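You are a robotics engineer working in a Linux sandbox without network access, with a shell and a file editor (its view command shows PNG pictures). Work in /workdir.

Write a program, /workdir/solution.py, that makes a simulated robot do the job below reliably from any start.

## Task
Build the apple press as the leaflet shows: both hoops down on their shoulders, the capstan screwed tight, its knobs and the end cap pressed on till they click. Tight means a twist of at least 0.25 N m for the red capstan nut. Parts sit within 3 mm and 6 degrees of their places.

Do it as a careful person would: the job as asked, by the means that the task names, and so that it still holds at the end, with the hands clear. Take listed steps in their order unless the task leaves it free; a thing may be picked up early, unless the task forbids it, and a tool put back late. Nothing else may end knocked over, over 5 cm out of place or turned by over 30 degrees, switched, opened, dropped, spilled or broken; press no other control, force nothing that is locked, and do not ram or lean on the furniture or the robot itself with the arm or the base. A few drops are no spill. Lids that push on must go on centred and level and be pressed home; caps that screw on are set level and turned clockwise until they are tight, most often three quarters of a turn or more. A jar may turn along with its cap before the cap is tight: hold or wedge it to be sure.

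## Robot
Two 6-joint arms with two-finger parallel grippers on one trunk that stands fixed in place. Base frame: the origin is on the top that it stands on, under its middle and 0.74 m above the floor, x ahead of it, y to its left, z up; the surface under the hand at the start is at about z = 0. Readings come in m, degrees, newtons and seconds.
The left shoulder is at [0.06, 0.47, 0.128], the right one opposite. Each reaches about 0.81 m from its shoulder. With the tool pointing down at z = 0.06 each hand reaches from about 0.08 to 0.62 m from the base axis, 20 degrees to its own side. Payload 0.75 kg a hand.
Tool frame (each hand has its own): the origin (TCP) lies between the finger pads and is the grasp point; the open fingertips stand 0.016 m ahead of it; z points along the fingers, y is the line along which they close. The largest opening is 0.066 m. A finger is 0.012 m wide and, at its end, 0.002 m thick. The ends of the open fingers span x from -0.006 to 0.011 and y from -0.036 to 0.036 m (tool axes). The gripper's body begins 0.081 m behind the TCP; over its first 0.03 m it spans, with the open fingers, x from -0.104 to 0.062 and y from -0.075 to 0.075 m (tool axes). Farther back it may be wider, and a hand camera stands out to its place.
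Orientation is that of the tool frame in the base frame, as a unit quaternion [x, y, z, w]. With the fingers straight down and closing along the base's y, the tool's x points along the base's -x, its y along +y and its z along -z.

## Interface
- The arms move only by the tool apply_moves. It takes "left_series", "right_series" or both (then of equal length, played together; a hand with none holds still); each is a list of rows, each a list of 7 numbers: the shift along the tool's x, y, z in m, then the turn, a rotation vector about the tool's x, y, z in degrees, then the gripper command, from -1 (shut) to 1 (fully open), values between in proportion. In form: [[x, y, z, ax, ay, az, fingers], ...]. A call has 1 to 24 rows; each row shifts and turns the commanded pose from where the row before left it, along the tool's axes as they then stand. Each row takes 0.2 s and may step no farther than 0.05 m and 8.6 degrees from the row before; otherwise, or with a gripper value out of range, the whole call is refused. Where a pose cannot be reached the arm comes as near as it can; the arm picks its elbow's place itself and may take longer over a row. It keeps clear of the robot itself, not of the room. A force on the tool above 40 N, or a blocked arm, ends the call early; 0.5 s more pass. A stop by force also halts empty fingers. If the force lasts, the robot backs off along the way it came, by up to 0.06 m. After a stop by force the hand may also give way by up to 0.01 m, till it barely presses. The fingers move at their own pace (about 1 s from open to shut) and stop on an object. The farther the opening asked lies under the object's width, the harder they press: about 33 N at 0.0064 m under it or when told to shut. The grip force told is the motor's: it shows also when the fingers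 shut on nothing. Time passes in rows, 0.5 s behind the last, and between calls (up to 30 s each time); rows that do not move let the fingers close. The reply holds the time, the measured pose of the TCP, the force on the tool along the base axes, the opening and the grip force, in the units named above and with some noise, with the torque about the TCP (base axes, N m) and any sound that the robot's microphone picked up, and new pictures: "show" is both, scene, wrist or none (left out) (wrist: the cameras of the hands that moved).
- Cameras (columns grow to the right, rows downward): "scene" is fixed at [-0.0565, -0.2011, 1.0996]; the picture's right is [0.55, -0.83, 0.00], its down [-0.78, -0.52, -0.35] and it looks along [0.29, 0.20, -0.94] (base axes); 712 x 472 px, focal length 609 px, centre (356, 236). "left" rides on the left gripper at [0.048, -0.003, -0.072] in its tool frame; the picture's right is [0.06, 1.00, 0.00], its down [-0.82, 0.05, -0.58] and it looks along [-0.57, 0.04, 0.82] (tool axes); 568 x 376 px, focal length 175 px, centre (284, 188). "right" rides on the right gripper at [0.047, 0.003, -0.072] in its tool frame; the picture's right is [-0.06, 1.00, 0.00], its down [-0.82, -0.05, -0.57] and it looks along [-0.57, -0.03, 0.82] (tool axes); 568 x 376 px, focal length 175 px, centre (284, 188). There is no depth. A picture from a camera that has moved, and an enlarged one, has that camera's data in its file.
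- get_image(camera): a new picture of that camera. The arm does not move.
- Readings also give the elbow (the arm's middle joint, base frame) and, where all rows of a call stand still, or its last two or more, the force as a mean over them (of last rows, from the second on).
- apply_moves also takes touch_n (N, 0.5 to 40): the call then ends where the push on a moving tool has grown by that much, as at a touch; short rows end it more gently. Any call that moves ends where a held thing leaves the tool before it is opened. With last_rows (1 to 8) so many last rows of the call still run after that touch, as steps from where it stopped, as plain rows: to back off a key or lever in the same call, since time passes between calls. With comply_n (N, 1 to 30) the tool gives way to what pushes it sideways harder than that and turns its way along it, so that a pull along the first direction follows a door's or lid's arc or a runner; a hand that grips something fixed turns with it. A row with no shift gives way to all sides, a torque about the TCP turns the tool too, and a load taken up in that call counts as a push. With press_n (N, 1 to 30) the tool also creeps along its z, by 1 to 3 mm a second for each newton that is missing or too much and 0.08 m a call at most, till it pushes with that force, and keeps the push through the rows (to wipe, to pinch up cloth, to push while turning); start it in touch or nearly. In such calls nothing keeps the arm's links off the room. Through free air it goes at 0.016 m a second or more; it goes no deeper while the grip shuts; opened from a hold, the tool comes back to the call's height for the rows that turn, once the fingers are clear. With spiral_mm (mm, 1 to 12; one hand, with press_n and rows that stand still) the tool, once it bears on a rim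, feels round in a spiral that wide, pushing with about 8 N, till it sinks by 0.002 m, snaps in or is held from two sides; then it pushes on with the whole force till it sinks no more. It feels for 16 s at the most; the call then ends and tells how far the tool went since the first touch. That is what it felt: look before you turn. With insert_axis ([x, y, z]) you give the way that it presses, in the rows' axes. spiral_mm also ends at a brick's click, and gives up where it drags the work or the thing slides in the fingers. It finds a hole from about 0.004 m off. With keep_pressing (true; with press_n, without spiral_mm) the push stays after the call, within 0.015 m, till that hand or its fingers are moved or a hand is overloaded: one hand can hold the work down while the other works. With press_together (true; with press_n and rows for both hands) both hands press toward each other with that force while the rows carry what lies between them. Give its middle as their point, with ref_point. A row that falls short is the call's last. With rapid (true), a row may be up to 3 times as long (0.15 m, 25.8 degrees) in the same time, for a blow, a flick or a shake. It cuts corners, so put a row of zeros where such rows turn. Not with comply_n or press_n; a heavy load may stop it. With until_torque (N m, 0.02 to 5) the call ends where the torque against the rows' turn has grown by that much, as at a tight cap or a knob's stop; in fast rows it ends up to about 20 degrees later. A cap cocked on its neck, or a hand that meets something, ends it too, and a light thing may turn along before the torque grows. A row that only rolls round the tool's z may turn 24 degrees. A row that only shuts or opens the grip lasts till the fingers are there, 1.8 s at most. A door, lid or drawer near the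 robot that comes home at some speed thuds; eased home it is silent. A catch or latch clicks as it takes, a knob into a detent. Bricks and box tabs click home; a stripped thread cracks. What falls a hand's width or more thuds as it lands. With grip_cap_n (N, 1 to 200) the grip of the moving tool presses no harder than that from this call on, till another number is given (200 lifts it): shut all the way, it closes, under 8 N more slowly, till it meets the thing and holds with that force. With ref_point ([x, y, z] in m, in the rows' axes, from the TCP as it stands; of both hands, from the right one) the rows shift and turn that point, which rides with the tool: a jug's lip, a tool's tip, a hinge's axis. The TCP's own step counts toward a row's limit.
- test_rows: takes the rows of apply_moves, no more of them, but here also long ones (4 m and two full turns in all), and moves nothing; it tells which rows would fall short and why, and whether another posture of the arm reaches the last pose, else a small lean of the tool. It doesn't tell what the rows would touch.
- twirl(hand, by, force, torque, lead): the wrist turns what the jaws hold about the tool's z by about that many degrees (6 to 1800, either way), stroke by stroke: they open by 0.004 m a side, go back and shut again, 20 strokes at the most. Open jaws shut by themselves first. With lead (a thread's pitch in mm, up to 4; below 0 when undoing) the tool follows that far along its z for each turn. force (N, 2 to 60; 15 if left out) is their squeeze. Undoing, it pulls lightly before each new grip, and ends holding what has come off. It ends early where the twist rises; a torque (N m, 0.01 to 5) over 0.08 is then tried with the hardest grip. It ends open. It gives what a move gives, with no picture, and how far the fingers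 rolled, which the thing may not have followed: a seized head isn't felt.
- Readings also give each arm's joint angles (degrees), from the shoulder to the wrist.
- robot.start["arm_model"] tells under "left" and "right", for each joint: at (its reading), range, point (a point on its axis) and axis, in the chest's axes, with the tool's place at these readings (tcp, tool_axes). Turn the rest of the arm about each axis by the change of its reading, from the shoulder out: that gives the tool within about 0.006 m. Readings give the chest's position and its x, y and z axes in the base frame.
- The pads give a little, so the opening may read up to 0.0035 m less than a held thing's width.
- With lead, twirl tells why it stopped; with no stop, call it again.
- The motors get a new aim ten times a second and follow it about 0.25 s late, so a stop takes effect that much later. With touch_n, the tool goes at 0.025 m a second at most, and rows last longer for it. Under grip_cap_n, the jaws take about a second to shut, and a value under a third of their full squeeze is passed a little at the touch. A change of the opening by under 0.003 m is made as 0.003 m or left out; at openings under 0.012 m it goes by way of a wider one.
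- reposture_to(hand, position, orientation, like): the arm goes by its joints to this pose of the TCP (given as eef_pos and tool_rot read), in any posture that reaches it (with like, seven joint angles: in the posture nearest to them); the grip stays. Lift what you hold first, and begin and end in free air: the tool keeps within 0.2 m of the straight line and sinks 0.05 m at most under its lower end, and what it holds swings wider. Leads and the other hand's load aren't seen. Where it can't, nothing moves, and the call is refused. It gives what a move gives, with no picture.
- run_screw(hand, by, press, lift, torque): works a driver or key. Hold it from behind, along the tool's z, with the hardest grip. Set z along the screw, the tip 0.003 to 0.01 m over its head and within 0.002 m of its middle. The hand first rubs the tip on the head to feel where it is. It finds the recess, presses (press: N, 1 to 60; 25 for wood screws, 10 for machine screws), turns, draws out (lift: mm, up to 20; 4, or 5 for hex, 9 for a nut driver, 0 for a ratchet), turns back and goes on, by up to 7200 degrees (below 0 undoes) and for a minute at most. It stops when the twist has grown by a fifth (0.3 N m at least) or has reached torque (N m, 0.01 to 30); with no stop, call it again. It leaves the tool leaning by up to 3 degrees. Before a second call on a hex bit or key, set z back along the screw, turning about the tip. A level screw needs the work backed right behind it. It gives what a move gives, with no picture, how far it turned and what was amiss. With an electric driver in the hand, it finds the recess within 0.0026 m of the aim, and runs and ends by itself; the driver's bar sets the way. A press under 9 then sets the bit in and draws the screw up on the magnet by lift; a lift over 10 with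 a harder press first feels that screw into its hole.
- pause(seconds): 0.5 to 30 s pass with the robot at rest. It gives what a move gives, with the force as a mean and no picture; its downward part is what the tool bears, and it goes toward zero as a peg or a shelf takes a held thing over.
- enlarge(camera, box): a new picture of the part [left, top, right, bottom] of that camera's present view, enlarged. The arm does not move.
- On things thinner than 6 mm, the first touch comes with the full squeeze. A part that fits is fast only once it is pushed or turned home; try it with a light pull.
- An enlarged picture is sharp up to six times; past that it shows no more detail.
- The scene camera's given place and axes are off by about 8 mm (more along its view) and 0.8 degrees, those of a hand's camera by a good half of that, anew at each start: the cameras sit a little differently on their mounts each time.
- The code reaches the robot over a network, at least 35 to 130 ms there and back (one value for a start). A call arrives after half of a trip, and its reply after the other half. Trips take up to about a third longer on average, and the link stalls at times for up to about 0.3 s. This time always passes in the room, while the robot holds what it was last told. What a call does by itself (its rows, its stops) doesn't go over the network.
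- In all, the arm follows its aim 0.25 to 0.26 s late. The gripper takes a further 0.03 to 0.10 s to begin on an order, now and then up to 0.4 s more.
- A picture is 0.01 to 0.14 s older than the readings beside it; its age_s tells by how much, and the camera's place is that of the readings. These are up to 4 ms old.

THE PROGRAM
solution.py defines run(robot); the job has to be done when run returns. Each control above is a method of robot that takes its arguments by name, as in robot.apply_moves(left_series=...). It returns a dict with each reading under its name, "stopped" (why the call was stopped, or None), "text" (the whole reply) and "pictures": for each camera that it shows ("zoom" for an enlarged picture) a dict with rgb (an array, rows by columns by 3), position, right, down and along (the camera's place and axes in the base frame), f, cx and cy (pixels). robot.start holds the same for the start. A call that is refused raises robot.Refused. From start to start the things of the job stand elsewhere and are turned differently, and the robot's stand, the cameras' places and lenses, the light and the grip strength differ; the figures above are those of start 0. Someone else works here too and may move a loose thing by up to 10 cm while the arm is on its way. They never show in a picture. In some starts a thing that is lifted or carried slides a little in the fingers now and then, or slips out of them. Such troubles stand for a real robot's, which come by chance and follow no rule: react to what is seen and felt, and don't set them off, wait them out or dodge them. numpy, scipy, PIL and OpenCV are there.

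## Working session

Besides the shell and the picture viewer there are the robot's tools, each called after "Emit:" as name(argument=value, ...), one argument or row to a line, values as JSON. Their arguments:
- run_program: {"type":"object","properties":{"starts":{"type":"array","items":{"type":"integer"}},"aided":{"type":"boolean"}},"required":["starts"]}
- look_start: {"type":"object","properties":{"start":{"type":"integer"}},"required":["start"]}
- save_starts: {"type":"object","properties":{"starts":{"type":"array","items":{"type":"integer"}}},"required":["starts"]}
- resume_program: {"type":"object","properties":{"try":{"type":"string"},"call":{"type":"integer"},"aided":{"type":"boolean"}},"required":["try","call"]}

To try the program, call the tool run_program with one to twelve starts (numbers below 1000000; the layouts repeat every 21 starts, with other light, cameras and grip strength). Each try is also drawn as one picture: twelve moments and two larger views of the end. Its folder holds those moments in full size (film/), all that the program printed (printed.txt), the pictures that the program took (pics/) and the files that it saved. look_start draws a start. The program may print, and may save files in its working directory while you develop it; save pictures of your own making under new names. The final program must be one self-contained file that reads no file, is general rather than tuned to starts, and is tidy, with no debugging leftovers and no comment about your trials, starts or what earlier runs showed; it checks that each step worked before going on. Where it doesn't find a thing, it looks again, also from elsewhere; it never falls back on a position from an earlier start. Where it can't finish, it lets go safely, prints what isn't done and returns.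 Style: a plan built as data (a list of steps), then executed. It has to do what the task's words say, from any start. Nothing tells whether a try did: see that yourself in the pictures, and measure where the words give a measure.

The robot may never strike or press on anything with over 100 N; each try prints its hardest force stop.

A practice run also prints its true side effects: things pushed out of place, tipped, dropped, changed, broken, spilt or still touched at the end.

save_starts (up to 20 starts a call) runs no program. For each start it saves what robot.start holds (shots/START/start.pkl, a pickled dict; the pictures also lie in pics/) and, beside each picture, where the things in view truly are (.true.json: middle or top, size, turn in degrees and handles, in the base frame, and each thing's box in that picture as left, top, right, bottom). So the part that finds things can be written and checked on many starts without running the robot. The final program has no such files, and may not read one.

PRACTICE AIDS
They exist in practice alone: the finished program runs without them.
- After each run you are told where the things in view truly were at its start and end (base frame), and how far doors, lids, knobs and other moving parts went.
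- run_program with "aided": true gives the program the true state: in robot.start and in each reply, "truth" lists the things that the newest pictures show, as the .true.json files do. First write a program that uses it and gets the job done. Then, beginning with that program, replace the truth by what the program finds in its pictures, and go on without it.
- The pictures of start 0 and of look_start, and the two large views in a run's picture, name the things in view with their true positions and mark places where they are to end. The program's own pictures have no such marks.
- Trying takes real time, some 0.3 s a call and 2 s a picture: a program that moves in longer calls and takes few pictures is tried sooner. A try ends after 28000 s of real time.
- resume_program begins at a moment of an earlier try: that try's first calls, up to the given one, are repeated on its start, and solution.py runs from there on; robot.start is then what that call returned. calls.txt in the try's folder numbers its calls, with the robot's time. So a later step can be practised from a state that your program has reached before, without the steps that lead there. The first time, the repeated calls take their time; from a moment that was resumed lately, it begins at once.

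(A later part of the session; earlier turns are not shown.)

```bash
cd /workdir && cat src/30_arm.py src/50_space.py
```

```text
# ---------------------------------------------------------------- arms

WIDEST = 0.066
UPPER_ARM, FOREARM, HAND = np.array([0.06, 0, 0.3]), 0.3, 0.2
LOWEST = np.radians([-168, -98, 2, -160, 12, -168])
HIGHEST = np.radians([168, 66, 170, 160, 121, 168])
STIFFNESS = np.array([90, 250, 260, 50, 100, 35])     # N m to a radian
USUAL, PARKED = np.radians([0, 15, 75, 0, 80, 0]), np.radians([-25, -22, 101, 0, 101, 0])


class Trouble(Exception):
    """A step didn't work out; it may be tried again."""


def misreading(joints, errors):
    """How far the joints truly stand from their readings."""
    return errors[:6] + errors[15:21] * np.sin(joints) + errors[21:] * np.cos(joints)


class Lag:
    """How far each joint stays behind its aim: by its weight, by friction, and by a rest that holds only nearby."""

    def __init__(self):
        self.sizes = np.radians([[0, 0.22, 0], [-0.92, 0.58, 0], [-0.35, 0.5, 0], [0.58, 0.19, 0], [-0.26, 0.19, 0], [0, 0.33, 0]])
        self.doubts = np.array([np.diag(np.maximum(0.3 * row, 0.1 * DEG) ** 2) for row in np.abs(self.sizes)])

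    @staticmethod
    def terms(joints, ways):
        weight, rubbing = np.ones(6), np.ones(6)
        weight[1] = (np.sin(joints[1] + 0.2) + np.sin(joints[1] + joints[2])) / 1.17
        weight[3] = np.sin(joints[3]) * np.sin(joints[4]) * np.sin(joints[1] + joints[2])
        rubbing[1] = 0.1 + 0.9 * abs(weight[1])
        return np.c_[weight, ways * rubbing, np.ones(6)]

    def at(self, joints, ways):
        return (self.terms(joints, ways) * self.sizes).sum(1)

    def forget(self, moved):
        kept = np.exp(-moved / (30 * DEG))
        self.sizes[:, 2] *= kept
        self.doubts *= np.outer([1, 1, kept], [1, 1, kept])
        self.doubts[:, 2, 2] += (1.03 - kept ** 2) * (0.15 * DEG) ** 2

    def learn(self, joints, ways, behind, chosen):
        errors = behind - self.at(joints, ways)
        noise = np.array([0.11, 0.11, 0.11, 0.11, 0.11, 0.15]) * DEG + np.array([0, 0.5, 1, 0, 0.5, 0]) * 0.03 * DEG / np.sin(joints[2] / 2 - 0.1) ** 1.5
        for k in np.flatnonzero(chosen & (np.abs(errors) < 1.2 * DEG)):
            terms = self.terms(joints, ways)[k]
            gain = self.doubts[k] @ terms / (terms @ self.doubts[k] @ terms + noise[k] ** 2)
            self.sizes[k] += gain * errors[k]
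            self.doubts[k] -= np.outer(gain, terms @ self.doubts[k])


class Arm:
    """One arm. Joints are those that it reads; poses are true ones, as far as errors is known."""

    def __init__(self, robot, side):
        self.robot, self.side = robot, side
        self.sign = 1 if side == 'right' else -1
        self.shoulder = np.array([0.06, -0.47 * self.sign, 0.128])
        self.errors = np.zeros(27)      # joint offsets, the camera's place on the hand, the base's shift, the joints' waves
        self.nudge = np.eye(4)          # what the last look found to be left of the error
        self.load = None                # the thing that it holds, with its pose in the tool's frame
        self.lag, self.adrift = Lag(), True     # adrift: the motors' aim is only roughly known
        self.fingers = WIDEST
        self.clicks = 0                 # how many were heard while it moved
        self.read(robot.start)
        self.aim = self.joints
        first = Picture(robot.start['pictures'][side])
        self.lens, self.mount = first, inv(self.nominal(self.joints)) @ first.told

    @property
    def parked(self):
        return np.abs(self.joints - PARKED).max() < 4 * DEG

    def links(self, joints):
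        """The elbow, the wrist and the tool's pose for each row of joint angles."""
        q = np.atleast_2d(joints) * [self.sign, 1, 1, self.sign, 1, self.sign]
        fore = Rotation.from_euler('ZY', np.c_[q[:, 0], q[:, 1] + q[:, 2]])
        elbow = self.shoulder + Rotation.from_euler('ZY', q[:, :2]).apply(UPPER_ARM)
        wrist = elbow + fore.apply(FOREARM * Z)
        tool = np.tile(np.eye(4), (len(q), 1, 1))
        tool[:, :3, :3] = (fore * Rotation.from_euler('ZYZ', q[:, 3:])).as_matrix()
        tool[:, :3, 3] = wrist + HAND * tool[:, :3, 2]
        return elbow, wrist, tool

    def nominal(self, joints):
        tools = self.links(joints)[2]
        return tools if np.ndim(joints) > 1 else tools[0]

    def solve(self, poses):
        """The joint angles for nominal poses; NaN where the arm is too short."""
        reach = poses[..., :3, 3] - HAND * poses[..., :3, 2] - self.shoulder
        upper, bend = np.linalg.norm(UPPER_ARM), np.arctan2(UPPER_ARM[0], UPPER_ARM[2])
        cosine = ((reach ** 2).sum(-1) - upper ** 2 - FOREARM ** 2) / (2 * upper * FOREARM)
        elbow = np.arccos(np.clip(cosine, -1, 1))
        swing = np.arctan2(reach[..., 1], reach[..., 0])
        lift = (np.arctan2(np.hypot(reach[..., 0], reach[..., 1]), reach[..., 2]) - bend
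                - np.arctan2(FOREARM * np.sin(elbow), upper + FOREARM * np.cos(elbow)))
        fore = Rotation.from_euler('ZY', np.stack([swing, lift + elbow + bend], -1)).as_matrix()
        m = np.swapaxes(fore, -1, -2) @ poses[..., :3, :3]
        q = np.stack([swing, lift, elbow + bend, np.arctan2(m[..., 1, 2], m[..., 0, 2]),
                      np.arccos(np.clip(m[..., 2, 2], -1, 1)), np.arctan2(m[..., 2, 1], -m[..., 2, 0])], -1)
        return np.where(cosine[..., None] < 1, q * [self.sign, 1, 1, self.sign, 1, self.sign], np.nan)

    def tool(self, joints=None, errors=None):
        joints, errors = self.joints if joints is None else joints, self.errors if errors is None else errors
        return self.nudge @ shift(*errors[12:15]) @ self.nominal(joints + misreading(joints, errors))

    def camera(self, joints=None, errors=None):
        errors = self.errors if errors is None else errors
        return self.tool(joints, errors) @ twist(errors[6:12]) @ self.mount

    def joints_for(self, poses):
        true = self.solve(inv(self.nudge @ shift(*self.errors[12:15])) @ poses)
        return true - misreading(true - misreading(true, self.errors), self.errors)

    @staticmethod
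    def allows(joints, spare=0.0):
        """Whether the joints lie in their ranges, with the elbow bent by this much more than it must be."""
        return ((joints > LOWEST) & (joints < HIGHEST)).all(-1) & (joints[..., 2] > 19 * DEG + spare)

    def read(self, reply):
        """Takes in a reply. The joints read coarsely, so the finer reading of the tool's position refines them."""
        self.reply = reply
        self.clicks += any(sound in reply['text'].partition('heard')[2] for sound in ('snap', 'click'))
        joints = np.radians(np.delete(reply[self.side + '_joint angles'], 2))
        places = self.nominal(joints + 1e-5 * np.eye(7, 6))[:, :3, 3]
        slopes = (places[:6] - places[6]) / 1e-5
        off = reply[self.side + '_eef_pos'] - places[6]
        self.joints = joints + slopes @ np.linalg.solve(slopes.T @ slopes + 0.01 * np.eye(3), off)
        self.opening = reply[self.side + '_opening']
        self.force = np.array(reply.get(self.side + '_mean force', reply[self.side + '_ft_force']))
        self.torque = np.array(reply[self.side + '_ft_torque'])

    def slopes(self, point):
        """How a point of the tool's frame shifts, and how the tool turns, with each joint."""
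        poses = self.tool(self.joints + 1e-5 * np.eye(7, 6)) @ shift(*point)
        return np.array([np.r_[(pose - poses[6])[:3, 3], rotvec(pose @ inv(poses[6]))] for pose in poses[:6]]).T / 1e-5

    def rows(self, aims):
        """The rows that take the motors' aim through these joint angles."""
        poses, rows = self.nominal(np.vstack([self.aim, aims])), []
        for a, b in zip(poses, poses[1:]):
            step = six_of(inv(a) @ b)
            count = int(max(np.linalg.norm(step[:3]) / 0.049, np.linalg.norm(step[3:]) / (8.5 * DEG))) + 1
            for k in range(count):
                part = six_of(inv(twist(step * k / count)) @ twist(step * (k + 1) / count))
                rows.append([*np.round(np.r_[part[:3], part[3:] / DEG], 9).tolist(), 2 * self.fingers / WIDEST - 1])
        return rows

    def send(self, aims, **options):
        """Takes the motors' aim through these joint angles; returns why it stopped, if it did."""
        rows = self.rows(aims)
        for first in range(0, len(rows), 24):
            self.read(self.robot.apply_moves(**{self.side + '_series': rows[first:first + 24]}, **options))
            if self.reply['stopped']:
                self.aim, self.adrift = self.joints + self.lag.at(self.joints, 0), True
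                if self.load and 'left the tool' in self.reply['stopped']:
                    lost, self.load = self.load, None
                    raise Trouble(f'the {lost.kind.name} slipped out of the fingers')
                return self.reply['stopped']
        self.aim = aims[-1]
        return None

    def anchor(self):
        """Gives the motors a known aim again, where the arm stands in free air."""
        aim = self.joints + self.lag.at(self.joints, 0)
        pose = self.nominal(aim)
        try:
            self.read(self.robot.reposture_to(hand=self.side, position=pose[:3, 3].tolist(), like=np.insert(aim / DEG, 2, 0).tolist(),
                                              orientation=Rotation.from_matrix(pose[:3, :3]).as_quat().tolist()))
        except self.robot.Refused:
            return
        self.aim, self.adrift = aim, bool(self.reply['stopped'])

    def follow(self, path, free=True, **options):
        """Moves through these joint angles, aiming ahead of each joint by its lag.

        In free air the aim then goes back to where friction holds the joints still, and the lag is learnt.
        """
        start, ways, runs, aims = self.joints, np.zeros(6), np.zeros(6), []
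        for before, joints in zip([start, *path], path):
            step = joints - before
            ways, runs = np.clip(ways + step / (0.04 * DEG), -1, 1), step + runs * (runs * step >= 0)
            aims.append(joints + self.lag.at(joints, ways))
        rest = [aims[-1], aims[-1], path[-1] + self.lag.at(path[-1], 0)] if free else []
        stopped = self.send(aims + rest, **options)
        if free and not stopped:
            self.lag.forget(np.abs(self.joints - start).max())
            direct = np.abs(runs - (path[-1] - start)) < 1e-6
            self.lag.learn(self.joints, ways, aims[-1] - self.joints, np.abs(runs) > np.where(direct, 0.08, 0.8) * DEG)
        return stopped

    def move(self, pose, step=0.012, **options):
        """Takes the tool along a straight line; returns why it stopped, if it did."""
        start = self.tool()
        way = six_of(inv(start) @ pose)
        count = int(max(np.linalg.norm(way[:3]) / step, np.linalg.norm(way[3:]) / (4 * DEG))) + 1
        path = self.joints_for(np.array([start @ twist(way * (k + 1) / count) for k in range(count)]))
        if not self.allows(path, -4 * DEG).all():
            raise Trouble('a place is out of reach')
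        return self.follow(path, **options)

    def inch(self, point, offset):
        """Shifts a point of the tool's frame a little sideways by the two joints that do it best."""
        slopes = self.slopes(point)[:2]
        pair = max(([0, 3], [0, 4], [3, 4]), key=lambda pair: abs(np.linalg.det(slopes[:, pair])))
        step = np.zeros(6)
        step[pair] = np.linalg.solve(slopes[:, pair], offset[:2])
        self.follow([self.joints + step * (np.abs(step) * np.linalg.norm(slopes, axis=0) > 0.25 * MM)])

    def lean(self, point, force, torque=(0, 0, 0), rows=4):
        """Aims the motors so that a point of the tool's frame pushes and twists that hard where it now stands."""
        offset = np.r_[force, torque] @ self.slopes(point) / STIFFNESS
        aim = self.joints + offset + self.lag.at(self.joints, np.clip(offset / (0.5 * DEG), -1, 1))
        return self.send([*np.linspace(self.aim, aim, rows + 1)[1:], aim, aim])

    def miss(self, pose, point=PAD):
        """How far a point of the tool's frame is from where this pose would have it."""
        return carry(pose, point) - carry(self.tool(), point)

    def grip(self, opening):
        self.fingers = float(np.clip(opening, 0, WIDEST))
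        self.send([self.aim])


# ---------------------------------------------------------------- room to move

PARTS_TOP, LEAFLET_TOP = 0.115, 0.255       # no loose part is higher than the one, nothing at all than the other


@functools.lru_cache(maxsize=None)
def hand_spheres(opening):
    """Spheres (x, y, z, radius) in the tool's frame that enclose the fingers, the gripper and its cameras."""
    half, spheres = opening / MM / 2, []
    for side in (1, -1):
        for back in (1, 4, 8, 13, 19, 26, 34, 43, 53, 64, 76, 88):
            radius = min(0.5 + 0.178 * back, 13)
            for x in np.linspace(-1.9 - 0.343 * back + radius, 8.4 + 0.195 * back - radius, 4 if back < 30 else 3):
                spheres.append((x, side * (half + 0.092 * back + radius), 14.7 - back, 1.12 * radius))
        spheres += [(22, side * (half + 16), -52, 16), (-86, side * 12, -108, 25)]
        spheres += [(x, side * y, -101, 22) for x in (-15, 15) for y in (12, 32, max(half + 22, 40))]
    spheres += [(48, 0, -85, 18), (35, 0, -105, 22), (-50, 0, -118, 26), (0, 0, -130, 36), (0, 0, -165, 38), (0, 0, -200, 42)]
    return np.array(spheres) * MM


def arm_spheres(arm, joints, opening, load=None):
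    """The middles (for each row of joints) and the radii of spheres round the forearm, the hand and its load."""
    spheres = hand_spheres(round(opening, 3))
    if load:
        points = carry(load.pose, load.kind.skin[::max(1, len(load.kind.skin) // 160)])
        spheres = np.vstack([spheres, np.c_[points, np.full(len(points), MM)]])
    tools = arm.tool(np.atleast_2d(joints))
    elbows, wrists, _ = arm.links(joints)
    middles = spheres[:, :3] @ tools[:, :3, :3].transpose(0, 2, 1) + tools[:, None, :3, 3]
    forearm = wrists[:, None] + np.linspace(0.12, 1, 7)[:, None] * (elbows - wrists)[:, None]
    return np.concatenate([middles, forearm], 1), np.r_[spheres[:, 3], np.full(7, 0.042)]


class Space:
    """What an arm has to keep clear of: the bench, these things and its own upper arm."""
    FAR = 0.04

    def __init__(self, things, more=(), floor=0.0):
        self.tree = cKDTree(np.vstack([*(carry(thing.pose, thing.kind.skin) for thing in things), *more]))
        self.floor = floor

    def room(self, arm, joints, opening, load=None):
        """For each row of joints, the least distance to an obstacle and the height of the lowest point."""
        middles, radii = arm_spheres(arm, joints, opening, load)
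        distances = middles[..., 2] - self.floor + 0.005 * (radii < 0.003)
        for group in (radii < 0.012, radii >= 0.012):
            nearest = self.tree.query(middles[:, group], distance_upper_bound=self.FAR + radii[group].max())[0]
            distances[:, group] = np.minimum(distances[:, group], nearest)
        upper = arm.links(joints)[0] - arm.shoulder
        offsets = middles[:, :-7] - arm.shoulder
        along = np.clip((offsets * upper[:, None]).sum(2) / (upper ** 2).sum(1, keepdims=True), 0, 1)
        own = np.linalg.norm(offsets - along[..., None] * upper[:, None], axis=2) - 0.045
        distances[:, :-7] = np.minimum(distances[:, :-7], own)
        return np.minimum((distances - radii).min(1), self.FAR), (middles[..., 2] - radii).min(1)

    def gaps(self, arm, joints, opening, load=None):
        """The least distance to an obstacle for each row of joints; under zero where they aren't allowed."""
        joints = np.atleast_2d(joints)
        allowed = arm.allows(joints)
        return np.where(allowed, self.room(arm, np.where(allowed[:, None], joints, USUAL), opening, load)[0], -1.0)

    def route(self, arm, goal, height):
        """Rows of joints that take the arm to the goal; it draws up and in to get round things and over this height."""
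        hops = np.radians([[0, -lift, fold, 0, 0, 0] for lift, fold in ((0, 0), (5, 0), (10, 0), (16, 4), (24, 6), (36, 16), (48, 22))])
        best = None
        for first, last in sorted(itertools.product(range(len(hops)), repeat=2), key=sum):
            corners = np.array([arm.joints, arm.joints + hops[first], goal + hops[last], goal])
            if not arm.allows(corners[1:], -6 * DEG).all():
                continue
            path = dense(corners)
            gaps, heights = self.room(arm, path, max(arm.opening, arm.fingers), arm.load)
            places = arm.nominal(path)[:, :3, 3]
            gone = np.r_[0, np.cumsum(np.linalg.norm(np.diff(places, axis=0), axis=1))]

            def surplus(values, level, slope):
                return (values - np.minimum(level, np.minimum(values[0] + slope * gone, values[-1] + slope * (gone[-1] - gone)))).min()

            spare = min(surplus(gaps, 0.024, 0.2) + 0.002, 0.2 * (surplus(heights, height, 0.6) + 0.008))
            if surplus(gaps, 0.009, 0.05) > -0.002 and (best is None or spare > best[0]):
                best = spare, path, gaps
                if spare >= 0:
                    break
        if best is None:
            raise Trouble('there is no free way')
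        return paced(arm, *best[1:])


def dense(corners):
    """Joint angles along straight lines between the corners, about a centimetre of the hand's way apart."""
    path = [corners[0]]
    for a, b in zip(corners, corners[1:]):
        path += list(np.linspace(a, b, int(np.ceil(np.abs(b - a) @ [45, 45, 45, 20, 20, 11])) + 1)[1:])
    return np.array(path + path[-1:] * (len(path) < 2))


def paced(arm, path, gaps):
    """Rows along a path: short where little room is left, and shorter still at the start and the end."""
    poses = arm.nominal(path)
    shifts = np.linalg.norm(np.diff(poses[:, :3, 3], axis=0), axis=1)
    turns = Rotation.from_matrix(poses[:-1, :3, :3].transpose(0, 2, 1) @ poses[1:, :3, :3]).magnitude()
    pace = np.clip(0.3 + minimum_filter1d(gaps, 5)[1:] / 0.03, 0.3, 1)
    rows = np.maximum(np.maximum(shifts / 0.036, turns / (7.5 * DEG)) / pace, np.abs(np.diff(path, axis=0)).max(1) / (12 * DEG))
    total = np.r_[0, np.cumsum(rows + 1e-9)]
    steps = np.minimum(1, 0.35 * (1 + np.minimum(np.arange(int(total[-1]) + 3), np.arange(int(total[-1]) + 3)[::-1])))
    marks = np.cumsum(steps) * total[-1] / steps.sum()
    return np.stack([np.interp(marks, total, column) for column in path.T], 1)
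```

```bash
cd /workdir && cat src/20_fit.py src/40_find.py
```

```text
# ---------------------------------------------------------------- pictures and model fitting

class Picture:
    """A camera picture; pose is the camera's frame (right, down, along) in the base frame."""

    def __init__(self, data):
        self.rgb = np.asarray(data['rgb'])
        self.smooth = cv2.GaussianBlur(self.rgb.astype(np.float32), (0, 0), 0.7)
        self.f, self.centre = data['f'], np.array([data['cx'], data['cy']]) - 0.5
        self.size = np.array(self.rgb.shape[1::-1])
        u, _, vt = np.linalg.svd(np.c_[data['right'], data['down'], data['along']])
        self.told = frame(u @ vt, data['position'])
        self.pose = self.told
        self.doubt = 1e-4       # how far off the camera's height may be
        self.covers = []        # the robot's own meshes in view, with their poses in the camera's frame

    def shrunk(self, scale):
        small = copy.copy(self)
        small.smooth = cv2.resize(self.smooth, None, fx=scale, fy=scale, interpolation=cv2.INTER_AREA)
        small.f, small.centre = self.f * scale, (self.centre + 0.5) * scale - 0.5
        small.size = np.array(small.smooth.shape[1::-1])
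        return small

    def pixels(self, points):
        """Where points of the camera's frame show."""
        return self.centre + self.f * points[..., :2] / np.maximum(points[..., 2:], 1e-3)

    def project(self, points):
        return self.pixels(carry(inv(self.pose), points))

    def span(self, length, points):
        """How many pixels a length takes up at the nearer ones of these points."""
        return length * self.f / max(np.percentile(carry(inv(self.pose), points)[:, 2], 25), 0.05)

    def inside(self, pixels, margin=0):
        return ((pixels >= margin) & (pixels <= self.size - 1 - margin)).all(-1)

    def on_plane(self, pixels, height=0.0):
        """The points at this height that show at the pixels."""
        rays = (np.asarray(pixels, float) - self.centre) / self.f @ self.pose[:3, :2].T + self.pose[:3, 2]
        return self.pose[:3, 3] + rays * (height - self.pose[2, 3]) / np.minimum(rays[..., 2:], -1e-3)

    def sample(self, image, pixels):
        where = pixels.astype(np.float32)
        return cv2.remap(image, where[..., 0], where[..., 1], cv2.INTER_LINEAR, borderMode=cv2.BORDER_REPLICATE)


def facets(picture, mesh, pose):
    """A mesh's corners in the camera's frame, which faces are turned to it, and their shaded colours."""
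    points = carry(pose, mesh.points)
    normals = mesh.normals @ pose[:3, :3].T
    front = (normals * points[mesh.faces[:, 0]]).sum(1) < 0
    return points, front, mesh.colours * (0.62 + 0.38 * normals @ picture.pose[2, :3])[:, None]


def depths_behind(rays, triangles):
    """For each ray and triangle, the depth at which they meet (infinite where they don't)."""
    weights = np.cross(np.roll(triangles, -1, 1), np.roll(triangles, -2, 1))
    weights /= np.minimum((weights[:, 0] * triangles[:, 0]).sum(1), -1e-18)[:, None, None]
    a, b, c = (rays.astype(np.float32) @ weights[:, k].T.astype(np.float32) for k in range(3))
    hit = (a >= 0) & (b >= 0) & (c >= 0)
    depths = np.full(a.shape, np.inf, np.float32)
    depths[hit] = 1 / np.maximum(a[hit] + b[hit] + c[hit], 1e-9)
    return depths


def thinned(chosen, most):
    """The places of at most so many of the chosen ones, evenly spread."""
    places = np.flatnonzero(chosen)
    return places[np.linspace(0, len(places) - 1, min(len(places), most)).astype(int)]


class Outline:
    """Points on the visible edges of a mesh, with the picture's edges that lie near each."""

    def __init__(self, picture, mesh, pose, blockers, reach, most=500):
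        self.picture = picture
        points, front, shades = facets(picture, mesh, pose)
        seen = front[mesh.wings]
        chosen = np.flatnonzero(((seen[:, 0] != seen[:, 1]) | (mesh.sharp & seen[:, 0]))
                                & (points[mesh.edges, 2].min(1) > 0.005))
        ends = picture.pixels(points[mesh.edges[chosen]])
        lengths = np.minimum(np.linalg.norm(ends[:, 1] - ends[:, 0], axis=1), 600)
        total = np.cumsum(lengths)
        marks = np.arange(1.0, lengths.sum(), 2.5)
        which = np.searchsorted(total, marks)
        edge, share = chosen[which], (1 - (total[which] - marks) / lengths[which])[:, None]
        spots = points[mesh.edges[edge, 0]] * (1 - share) + points[mesh.edges[edge, 1]] * share
        pixels = picture.pixels(spots)
        along = unit(ends[which, 1] - ends[which, 0])
        keep = thinned(picture.inside(pixels, 3), 3 * most)
        edge, share, spots, pixels, along = (v[keep] for v in (edge, share, spots, pixels, along))

        triangles, colours = [points[mesh.faces[front]]], [shades[front]]
        for other, other_pose in blockers:
            corners, facing, tones = facets(picture, other, other_pose)
            triangles.append(corners[other.faces[facing]])
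            colours.append(tones[facing])
        triangles, colours = np.vstack(triangles), np.vstack(colours)
        corners = picture.pixels(triangles)
        near = (corners.max(1) >= pixels.min(0, initial=1e9)).all(1) & (corners.min(1) <= pixels.max(0, initial=-1e9)).all(1)
        near[0] = True
        gaps = depths_behind(spots / spots[:, 2:], triangles[near]) - spots[:, 2:].astype(np.float32)
        keep = thinned(gaps.min(1) > -0.7 * MM, most)
        gaps[gaps < 0.7 * MM] = np.inf
        behind = np.where(np.isfinite(gaps.min(1))[:, None], colours[near][gaps.argmin(1)], COLOURS['table'])
        wings = mesh.wings[edge]
        left, right = (np.where(front[wings[:, k]][:, None], shades[wings[:, k]], behind) for k in (0, 1))
        expected = np.where((front[wings[:, 0]] | front[wings[:, 1]])[:, None], right - left, 0)[keep]

        self.ends, self.share = mesh.edges[edge[keep]], share[keep]
        self.points = mesh.points[self.ends[:, 0]] * (1 - self.share) + mesh.points[self.ends[:, 1]] * self.share
        self.pixels, along = pixels[keep], along[keep]
        self.across = np.c_[-along[:, 1], along[:, 0]]
        self.worth = np.clip(np.linalg.norm(expected, axis=1) / 60, 0.15, 1)
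        self.offsets, self.strengths = self._edges(along, expected, int(reach))

    def _edges(self, along, expected, reach, count=5):
        """The strongest steps of colour across each edge point; those that go the wrong way count little."""
        if not len(self.pixels):
            return np.zeros((0, count)), np.zeros((0, count))
        steps = np.arange(-reach - 2, reach + 3)
        line = self.pixels[:, None] + steps[:, None] * self.across[:, None]
        profile = sum(self.picture.sample(self.picture.smooth, line + k * along[:, None]) for k in (-1.2, 0, 1.2)) / 3
        slope = profile[:, 2:] - profile[:, :-2]
        size = np.linalg.norm(slope, axis=2)
        a, b, c = size[:, :-2], size[:, 1:-1], size[:, 2:]
        agrees = (unit(slope[:, 1:-1]) * unit(expected)[:, None]).sum(2)
        contrast = b / (40 + profile[:, 2:-2].mean(2))
        strength = contrast ** 2 / (contrast ** 2 + 0.12 ** 2) * (b >= a) * (b > c)
        strength *= 1 - self.worth[:, None] * np.clip(0.55 - agrees, 0, 0.85)
        offset = steps[2:-2] + 0.5 * (a - c) / np.minimum(a - 2 * b + c, -1e-6)
        best = np.argsort(-strength, axis=1)[:, :count]
        return np.take_along_axis(np.clip(offset, -reach - 1, reach + 1), best, 1), np.take_along_axis(strength, best, 1)

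    def moved(self, pose):
        """How far each point lies across its edge from where it was, with the mesh at this pose."""
        return ((self.picture.pixels(carry(pose, self.points)) - self.pixels) * self.across).sum(1)

    def match(self, moved, spread):
        """For each point, the offset of the edge that it belongs to, a weight, and how well it matches."""
        likely = self.strengths * np.exp(-0.5 * ((self.offsets - moved[:, None]) / spread) ** 2)
        total = likely.sum(1)
        target = (likely * self.offsets).sum(1) / np.maximum(total, 1e-9)
        return target, self.worth * total / (total + 0.15), np.minimum(total, 1)


@dataclass
class Fit:
    x: np.ndarray
    covariance: np.ndarray
    scores: list
    counts: list

    @property
    def score(self):
        return np.dot(self.scores, self.counts) / max(sum(self.counts), 1)


def narrowing(widest, last=3):
    """Search widths, each at least a third of the one before."""
    return np.geomspace(max(widest, last), last, max(3, int(np.ceil(np.log(widest / last) / np.log(3))) + 1))


def fit(targets, poses_of, prior, reaches=(10, 4), start=None):
    """Finds the numbers x for which the meshes' edges lie best on those in the pictures.

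    targets are (picture, mesh, blockers); poses_of(x) gives each mesh's pose in its camera's frame.
    prior holds the spreads (or the covariance) of x about zero; reaches are the search widths in pixels.
    """
    prior = np.asarray(prior, float)
    firmness = np.linalg.inv(np.diag(prior ** 2) if prior.ndim == 1 else prior)
    x = np.zeros(len(prior)) if start is None else np.array(start, float)
    for reach in reaches:
        outlines = [Outline(picture, mesh, pose, blockers, reach)
                    for (picture, mesh, blockers), pose in zip(targets, poses_of(x))]

        def moved(values):
            return [outline.moved(pose) for outline, pose in zip(outlines, poses_of(values))]

        slopes = np.stack([np.concatenate(moved(x + 1e-5 * e)) for e in np.eye(len(x))], 1) / 1e-5
        for spread in np.geomspace(reach / 2, max(0.8, reach / 8), 9):
            now = moved(x)
            matches = [outline.match(offsets, spread) for outline, offsets in zip(outlines, now)]
            target, weight, _ = (np.concatenate(v) for v in zip(*matches))
            weighted = slopes.T * weight / (2.0 + spread) ** 2
            information = weighted @ slopes + firmness
            x = x + np.linalg.solve(information, weighted @ (target - np.concatenate(now)) - firmness @ x)
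    counts = [outline.worth.sum() for outline in outlines]
    scores = [outline.match(offsets, 1.2)[2] @ outline.worth / max(count, 1e-9)
              for outline, offsets, count in zip(outlines, moved(x), counts)]
    return Fit(x, np.linalg.inv(information), scores, counts)



# ---------------------------------------------------------------- finding things in a picture

BENCH = np.array([[-0.09, -0.55], [0.74, 0.57]])
RACK_TOPS = rack_mesh(lit=True)
DOUBTFUL, SURE, CLEAR = 0.36, 0.48, 0.58     # ratings of a match


def over_bench(picture):
    ground = picture.on_plane(np.dstack(np.meshgrid(*map(np.arange, picture.size))))[..., :2]
    return ((ground > BENCH[0]) & (ground < BENCH[1])).all(-1)


def tints(picture):
    """Which pixels have the colour of the bench and of each sort of part; the bench gives the white balance."""
    logs = np.log(picture.smooth + 4)
    warm, blue, light = logs[..., 0] - logs[..., 1], logs[..., 2] - logs[..., 1], logs[..., 1]
    bench = over_bench(picture) & (np.hypot(warm + 0.06, blue + 0.14) < 0.17) & (warm + blue < -0.06) & (light > 4.1)
    usual = [np.median(v[bench]) for v in (warm, blue, light)] if bench.mean() > 0.02 else (-0.05, -0.14, 5.1)
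    warm, blue, light = warm - usual[0], blue - usual[1], light - usual[2]
    strength, hue = np.hypot(warm, blue), np.arctan2(blue, warm) / DEG
    red = (warm > 0.35) & ((hue > -10) | (warm > 0.9))
    glare = picture.smooth[..., 0] > 243
    return {'bench': (strength < 0.07) & (light > -0.3) & ~glare, 'red': red,
            'wood': (strength > 0.11) & (hue > -58) & (hue < -10) & ~red | glare & (blue < -0.03) & (blue > -0.35),
            'brass': (strength > 0.25) & (hue < -56) & (hue > -110),
            'black': (light < -0.6) & (strength < 0.3),
            'pale': (warm + blue > 0.08) & (strength < 0.3) & (hue > -10) & (light > -0.6) | glare & (blue > 0)}


def stamp(picture, mesh, pose):
    """A mesh's silhouette and the pixel of its upper left corner."""
    points, front, _ = facets(picture, mesh, pose)
    pixels = np.clip(picture.pixels(points), -picture.size, 2 * picture.size)
    corner = np.floor(pixels.min(0)).astype(int)
    image = np.zeros((np.ceil(pixels.max(0)).astype(int) - corner + 1)[::-1], np.uint8)
    for triangle in ((pixels - corner) * 16).astype(np.int32)[mesh.faces[front]]:
        cv2.fillConvexPoly(image, triangle, 1, shift=4)
    return image, corner


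def window(image, corner, size):
    """A cut from an image, with zeros where it reaches over the edge."""
    return cv2.warpAffine(image, np.c_[np.eye(2), -np.asarray(corner)], tuple(map(int, size)), flags=cv2.INTER_NEAREST)


def silhouette(picture, mesh, pose):
    image, corner = stamp(picture, mesh, pose)
    return window(image, -corner, picture.size) > 0


def disc(radius):
    return cv2.getStructuringElement(cv2.MORPH_ELLIPSE, (2 * int(radius) + 1,) * 2)


class Search:
    """Explains a picture's coloured patches, the largest first, by things that rest on the bench or the rack."""

    def __init__(self, picture, known):
        distance = np.linalg.norm(picture.on_plane(picture.size / 2) - picture.pose[:3, 3])
        self.picture = picture.shrunk(min(1, 1800 * distance / picture.f))
        self.small = picture.shrunk(min(1, 800 * distance / picture.f))
        self.fine = self.small.f / distance * MM        # pixels to a millimetre
        self.back = inv(picture.pose)
        self.tints = tints(self.small)
        robot = cv2.morphologyEx(self.tints['black'].astype(np.uint8), cv2.MORPH_OPEN, disc(18 * self.fine))
        self.open = over_bench(self.small) & (cv2.dilate(robot, disc(3 * self.fine)) == 0)
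        self.known = []
        for mesh, pose in picture.covers:
            self.strike(mesh, pose, 2)
        for thing in known:
            self.accept(thing, 4)

    def strike(self, mesh, pose, margin):
        if carry(pose, mesh.middle)[2] > 0.02:
            self.open &= cv2.dilate(silhouette(self.small, mesh, pose).astype(np.uint8), disc(margin * self.fine + 0.5)) == 0

    def accept(self, thing, margin=2):
        self.known.append(thing)
        before = self.open.copy()
        self.strike(thing.kind.mesh, self.back @ thing.pose, margin)
        if thing.kind is RACK:
            self.reopen(before & silhouette(self.small, RACK_TOPS, self.back @ thing.pose))

    def reopen(self, tops):
        """Lets the rack's bright tops count as bench, so that a darker stave shows against them."""
        tops = cv2.erode(tops.astype(np.uint8), disc(1.5 * self.fine)) > 0
        if tops.sum() > 20:
            light = self.small.smooth[..., 1]
            bright = tops & (light > 0.68 * np.percentile(light[tops], 70))
            self.tints = {name: mask | bright if name == 'bench' else mask & ~bright for name, mask in self.tints.items()}
            self.open |= tops

    def values(self, kind):
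        """What each pixel says for a thing of this kind that would cover it."""
        own = self.tints[kind.tint] | (self.tints['red'] & (kind is PRESS_PLATE))
        other = 0.0 if kind in (LEAFLET, SILVER_HOOP) else 0.25
        return (self.open * np.where(own, 1, np.where(self.tints['bench'], -1, -other))).astype(np.float32)

    def supported(self, kind, pose):
        """The pose, raised onto the rack if it lies over that."""
        middle = carry(pose, kind.mesh.middle)
        for rack in (thing for thing in self.known if thing.kind is RACK):
            if (np.abs(carry(inv(rack.pose), middle)[:2]) < [0.058, 0.105]).all():
                lying = kind.mesh.radius > 0.03 and (kind is not STAVE or pose[2, 2] < 0.5)
                return shift(z=(21.7 if lying else 8) * MM - carry(pose, kind.mesh.points)[:, 2].min()) @ pose
        return pose

    def slide(self, kind, pose, values, slack):
        """Shifts a pose along the bench to where its silhouette gains most."""
        image, corner = stamp(self.small, kind.mesh, self.back @ pose)
        size = np.array(image.shape[::-1])
        slack = np.ceil(slack * size).astype(int)
        gains = cv2.matchTemplate(window(values, corner - slack, size + 2 * slack), image.astype(np.float32), cv2.TM_CCORR)
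        _, gain, _, place = cv2.minMaxLoc(gains)
        middle = carry(pose, kind.mesh.middle)
        return gain, shift(*(self.small.on_plane(self.small.project(middle) + place - slack, middle[2]) - middle)) @ pose

    def proposals(self, kind, seed):
        """The poses near a pixel that fit the colours best, a few for each way that the kind can rest."""
        values, found = self.values(kind), []
        for rest in kind.rests:
            upright, middle = rest[2, 2] > 0.9, carry(rest, kind.mesh.middle)
            spot = self.small.on_plane(seed, middle[2])
            yaws = np.arange(0, 360 / kind.turns if upright else 360, 15 if kind.mesh.radius > 0.055 else 30) * DEG
            tried = [self.slide(kind, flat(*spot[:2], yaw) @ shift(*-middle[:2]) @ rest, values, 0.55)
                     for yaw in yaws if kind is not LEAFLET or np.cos(yaw) > 0.9]
            found += sorted(tried, key=lambda pair: -pair[0])[:6 if upright else 3]
        return [self.slide(kind, self.supported(kind, pose), values, 0.1) for _, pose in found]

    def judge(self, kind, pose):
        """Fits the edges; gives how well edges and colours agree, how many pixels speak for it, and the pose."""
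        middle = carry(pose, kind.mesh.middle)
        near = [(thing.kind.mesh, self.back @ thing.pose) for thing in self.known if np.linalg.norm(thing.middle - middle) < 0.16]

        ray, doubt = unit(middle - self.picture.pose[:3, 3]), self.picture.doubt

        def seen(x):
            return self.back @ about(middle, twist(np.r_[x[3] * ray, x[4:], 0]) @ flat(*x[:3])) @ pose

        reach = self.picture.span(0.003 + 0.06 * kind.mesh.radius, carry(pose, kind.mesh.points))
        found = fit([(self.picture, kind.mesh, self.picture.covers + near)], lambda x: [seen(x)],
                    [0.006, 0.006, 0.3, doubt, 5 * doubt, 5 * doubt], narrowing(max(reach, 6), 4))
        image, corner = stamp(self.small, kind.mesh, seen(found.x))
        values = window(self.values(kind), corner, image.shape[::-1])[image > 0]
        share = values.sum() / (np.count_nonzero(values) + 0.25 * np.sum(values == 0) + 1)
        return found.score * np.clip(share + 0.3, 0, 1), values.sum(), about(middle, flat(*found.x[:3])) @ pose

    def clashes(self, kind, pose):
        points = carry(pose, kind.skin[::4])
        return any(np.mean(cKDTree(carry(other.pose, other.kind.skin)).query(points, distance_upper_bound=0.003)[0] < 1) > 0.25
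                   for other in self.known if other.kind is not RACK and np.linalg.norm(other.middle - points[0]) < 0.15)

    def shows(self, thing, tint=None):
        """What share of a thing lies in the part of the picture that isn't explained yet (and has this tint)."""
        if carry(self.back, thing.middle)[2] < 0.05 or not self.small.inside(self.small.project(thing.middle)):
            return 0.0
        image, corner = stamp(self.small, thing.kind.mesh, self.back @ thing.pose)
        return window((self.open & self.tints.get(tint, True)).astype(np.uint8), corner, image.shape[::-1])[image > 0].mean()

    def confirm(self, thing):
        """The thing as the picture shows it close to where it was."""
        near = self.slide(thing.kind, thing.pose, self.values(thing.kind), 0.008 / thing.kind.mesh.radius)[1]
        rating, _, pose = max((self.judge(thing.kind, pose) for pose in (thing.pose, near)), key=lambda option: option[0])
        return Thing(thing.kind, pose, rating)

    def find(self, wanted, least=DOUBTFUL):
        """The things in view that aren't known yet; wanted lists their kinds, one entry for each."""
        found, wanted = [], list(wanted)
        for tint in dict.fromkeys(kind.tint for kind in wanted):
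            fresh = np.ones_like(self.open)
            for _ in range(60):
                kinds = dict.fromkeys(kind for kind in wanted if kind.tint == tint)
                patches = (self.tints[tint] & self.open & fresh).astype(np.float32)
                density = cv2.GaussianBlur(patches, (0, 0), 4 * self.fine) * patches
                _, peak, _, seed = cv2.minMaxLoc(density + 0.1 * cv2.blur(density, (int(60 * self.fine),) * 2) * patches)
                if peak < 0.15 or not kinds:
                    break
                options = [(gain, kind, pose) for kind in kinds for gain, pose in self.proposals(kind, seed)]
                rated = []
                for gain, kind, pose in sorted(options, key=lambda option: -option[0]):
                    if gain > 0.7 * max((option[1] for option in rated if option[0] > SURE), default=0):
                        rating, gain, pose = self.judge(kind, pose)
                        rated += [(rating, gain, pose, kind)] * int(rating > least and not self.clashes(kind, pose))
                radius = 12 * self.fine + cv2.distanceTransform(patches.astype(np.uint8), cv2.DIST_L2, 3)[seed[::-1]]
                if rated:
                    rating, _, pose, kind = max(rated, key=lambda option: option[0] * max(option[1], 0) ** 0.5)
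                    found.append(Thing(kind, pose, rating))
                    self.accept(found[-1])
                    radius = 6 * self.fine
                    if rating > least + SURE - DOUBTFUL:
                        wanted.remove(kind)
                fresh &= cv2.circle(np.zeros(fresh.shape, np.uint8), seed, int(radius), 1, -1) == 0
        return sorted(found, key=lambda thing: -thing.rating)
```

```bash
cd /workdir && cat src/55_ways.py
```

```text
# ---------------------------------------------------------------- choosing arms and grasps

HOVER, LIFT = 0.045, 0.035      # how far back the hand looks before a grasp, and how far it lifts after it
APPROACH, RELEASE = 0.014, 0.009        # how much wider than the part the fingers stand
RELAY = 6.0     # what it costs to put a part down on its way and take it anew


@dataclass
class Seat:
    """Where a part is to go: any of the poses, given in the frame of the base."""
    base: Thing
    poses: np.ndarray
    mouth: float            # how high above its place the part begins to go in
    drop: float = 0.0       # how far it may slide home by itself
    clear: float = 0.01     # how far above the mouth it is lined up
    doors: tuple = ((0, 0, 0),)     # where, from there, it may come from
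    yielding: tuple = ()    # things that give way to a finger

    @property
    def entry(self):
        return self.mouth + self.clear


@dataclass
class Choice:
    """A way to take a part or to put it down, and what speaks against it."""
    cost: float = np.inf
    pose: np.ndarray = None
    drop: float = 0.0
    door: tuple = None
    thing: Thing = None
    hold: tuple = None
    seat: Seat = None

    def __lt__(self, other):
        return self.cost < other.cost


def strain(arm, poses):
    """How awkward the arm stands at each pose; infinite where it has no reach to spare."""
    joints = arm.joints_for(poses.reshape(-1, 4, 4))
    _, lift, elbow, roll, wrist, spin = joints.T / DEG
    cost = ((np.maximum(45 - elbow, 0) / 20) ** 2 + (np.maximum(40 - wrist, 0) / 20) ** 2 + (np.maximum(wrist - 105, 0) / 12) ** 2
            + (roll / 110) ** 2 + (spin / 170) ** 4 + (np.maximum(lift - 50, 0) / 12) ** 2)
    margin = (joints > LOWEST + 3 * DEG).all(1) & (joints < HIGHEST - 3 * DEG).all(1)
    return np.where(arm.allows(joints, 4 * DEG) & margin, cost, np.inf).reshape(poses.shape[:-2])


def handy(tools):
    """Whether the fingers point downward and close along a level line."""
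    return (np.abs(tools[..., 2, 1]) < 0.2) & (tools[..., 2, 2] < -0.3)


def cramp(gap, least=0.003):
    """What it costs to have only this much room."""
    return np.inf if gap < least else 2 * max(0, 1 - (gap - least) / 0.008) ** 2


def cheapest(costs, finish, bound=np.inf):
    """The best of the choices that finish gives; it only adds to their costs, so the dear ones needn't be tried."""
    best = Choice()
    for index in np.argsort(costs):
        if costs[index] >= min(best.cost, bound):
            break
        best = min(best, finish(index))
    return best


def backed(pose, distances):
    return np.array([pose @ shift(z=-distance) for distance in distances])


def raised(pose, heights):
    return np.array([shift(z=height) @ pose for height in heights])


class Ways:
    """Finds how a part can be taken from among the things, and how it can be put down among them."""

    def __init__(self, things, brush=0.0):
        self.things, self.spaces = things, {}
        self.brush = brush      # how much closer than usual the fingers may come to what lies round a part

    def space(self, near, *but):
        key = (*np.round(near[:2], 1), *but)
        if key not in self.spaces:
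            self.spaces[key] = Space([thing for thing in self.things if thing not in but and (
                thing.kind is STAND or np.linalg.norm(thing.middle - near) < 0.35 + thing.kind.mesh.radius)])
        return self.spaces[key]

    def take(self, arm, thing, grasp, bound=np.inf):
        """The choice holds the thing's pose that the grasp belongs to."""
        poses = thing.pose @ thing.kind.twins
        tools = poses @ grasp.pose
        if not handy(tools).any():
            return Choice()
        costs = np.maximum(strain(arm, tools), strain(arm, shift(z=LIFT) @ tools)) + np.where(handy(tools), 0, np.inf)
        opening = min(grasp.width + APPROACH, WIDEST)

        def finish(index):
            joints = arm.joints_for(backed(tools[index], np.linspace(0, HOVER, 4)))
            gaps = self.space(thing.middle, thing).gaps(arm, joints, opening)
            if thing not in self.spaces:
                self.spaces[thing] = Space([thing], floor=-1)
            own = self.spaces[thing].gaps(arm, joints[:2], opening).min()
            return Choice(costs[index] + cramp(gaps.min() + self.brush) + cramp(gaps[-1], 0.009) + cramp(own + 0.008, 0.01), poses[index])

        return cheapest(costs, finish, bound)

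    def put(self, arm, seat, kind, grasp, bound=np.inf, but=None):
        """The choice holds the part's pose in the frame of the seat's base."""
        tools = seat.base.pose @ seat.poses @ grasp.pose
        costs = np.maximum(strain(arm, shift(z=seat.drop) @ tools), strain(arm, shift(z=seat.entry) @ tools))
        opening, load = min(grasp.width + RELEASE, WIDEST), Thing(kind, inv(grasp.pose))
        heights = np.unique(np.r_[np.arange(0, seat.entry, 0.008), seat.drop, seat.entry])

        def finish(index):
            space = self.space(tools[index][:3, 3], but, *seat.yielding)
            gaps = space.gaps(arm, arm.joints_for(raised(tools[index], heights)), opening)
            gaps, best = np.minimum.accumulate(gaps[::-1])[::-1], Choice()
            for height, gap in zip(heights[heights <= seat.drop], gaps):
                cost = costs[index] + cramp(gap) + height / 0.04
                if cost < best.cost:
                    away = backed(shift(z=height) @ tools[index], (0.01, 0.025, HOVER))
                    best = min(best, Choice(cost + cramp(space.gaps(arm, arm.joints_for(away), opening).min()), seat.poses[index], height))
            entry = shift(z=seat.entry) @ tools[index]
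            for door in seat.doors if best.pose is not None else ():
                offset = (seat.base.pose @ best.pose)[:3, :3] @ door
                joints = arm.joints_for(np.array([shift(*offset * share) @ entry for share in (1, 0.5)]))
                if (space.gaps(arm, joints, grasp.width, load) > [0.008, 0.002]).all():
                    return replace(best, door=door)
            return Choice()

        return cheapest(costs, finish, bound)


def bench_stops(things, kind):
    """Poses of a part on free spots of the bench, and what each costs for want of room or of a firm stand."""
    spots = np.array([(x, y) for x in np.arange(0.06, 0.5, 0.015) for y in np.arange(-0.36, 0.37, 0.015)])
    points = np.vstack([carry(thing.pose, thing.kind.skin) for thing in things])
    room = cKDTree(points[points[:, 2] < PARTS_TOP, :2]).query(spots)[0]
    stops, costs, taken = [], [], np.zeros(len(spots), bool)
    for index in np.argsort(0.1 * np.abs(spots[:, 1]) - np.minimum(room, 0.1)):
        for rest in () if taken[index] else kind.rests:
            upright = rest[2, 2] > 0.9
            spare = room[index] - np.linalg.norm(carry(rest, kind.mesh.points)[:, :2], axis=1).max()
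            for yaw in np.arange(0, 360 / kind.turns if upright else 360, 30) * DEG if spare > 0.015 else ():
                stops.append(flat(*spots[index], yaw) @ rest)
                costs.append(max(0, 2 - spare / 0.025) + 1.5 * (not upright))
        if not taken[index]:
            taken |= np.linalg.norm(spots - spots[index], axis=1) < 0.08
    return np.array(stops), np.array(costs)


def bench_strains(arm, kind, grasp, stops):
    """What it costs to have a part at each stop with this grasp, as far as the arm and the bench decide that."""
    tools = stops[:, None] @ kind.twins @ grasp.pose
    spheres = hand_spheres(round(min(grasp.width + APPROACH, WIDEST), 3))
    fits = handy(tools)
    fits[fits] = (tools[fits][:, 2, :3] @ spheres[:, :3].T + tools[fits][:, 2, 3:] - spheres[:, 3]).min(1) > 0.001
    strains = np.full(fits.shape, np.inf)
    if fits.any():
        strains[fits] = np.maximum(strain(arm, tools[fits]), strain(arm, shift(z=LIFT) @ tools[fits]))
    return strains.min(1)


class Journey:
    """How one of some like parts gets to a seat: in one go, or by stops on the bench at which a hand takes it anew."""

    def __init__(self, ways, arms, parts, seat):
        self.ways, self.parts, self.kind = ways, parts, parts[0].kind
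        self.holds = list(itertools.product(arms, self.kind.grasps + self.kind.low_grasps * any(not part.upright for part in parts)))
        self.penalties = np.array([grasp.penalty for _, grasp in self.holds])
        but = parts[0] if len(parts) == 1 else None
        self.direct = self.penalties + [self.ways.put(arm, seat, self.kind, grasp, but=but).cost for arm, grasp in self.holds]

    def pick(self, parts, onward):
        """The cheapest way to take one of the parts, given what the rest of the way costs with each hold."""
        def finish(index):
            best = Choice()
            for part in parts:
                best = min(best, replace(self.ways.take(self.holds[index][0], part, self.holds[index][1], best.cost), thing=part))
            return replace(best, cost=best.cost + onward[index], hold=self.holds[index])

        return cheapest(onward, finish)

    def first_pick(self):
        best = self.pick(self.parts, self.direct)
        return best if best.cost < RELAY + self.direct.min() + 2 else min(best, self.pick(self.parts, self.onward))

    def stops(self):
        return bench_stops(self.ways.things, self.kind)

    def at_stops(self, arm, grasp):
        return bench_strains(arm, self.kind, grasp, self.stops[0]) + self.stops[1]

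    def table(self):
        return np.stack([self.at_stops(*hold) for hold in self.holds], 1)

    def onward(self):
        """What the way to the seat costs with each hold, by up to two stops."""
        costs = self.direct
        for _ in range(2):
            from_stops = (self.table + costs).min(1, keepdims=True)
            costs = np.minimum(costs, (self.table + from_stops).min(0) + RELAY + self.penalties)
        return costs

    def stop(self, arm, grasp, bench):
        """The best seat on the bench for the part as the hand now holds it."""
        def finish(index):
            seat = Seat(bench, self.stops[0][index] @ self.kind.twins, 0, clear=0.02)
            cost = self.ways.put(arm, seat, self.kind, grasp).cost + 2 * self.stops[1][index]
            if cost < np.inf:
                cost += self.pick([Thing(self.kind, self.stops[0][index])], self.onward).cost
            return Choice(cost, seat=seat)

        costs = self.at_stops(arm, grasp) + (self.table + self.onward).min(1)
        costs[np.argsort(costs)[60:]] = np.inf
        return cheapest(costs, finish)
```

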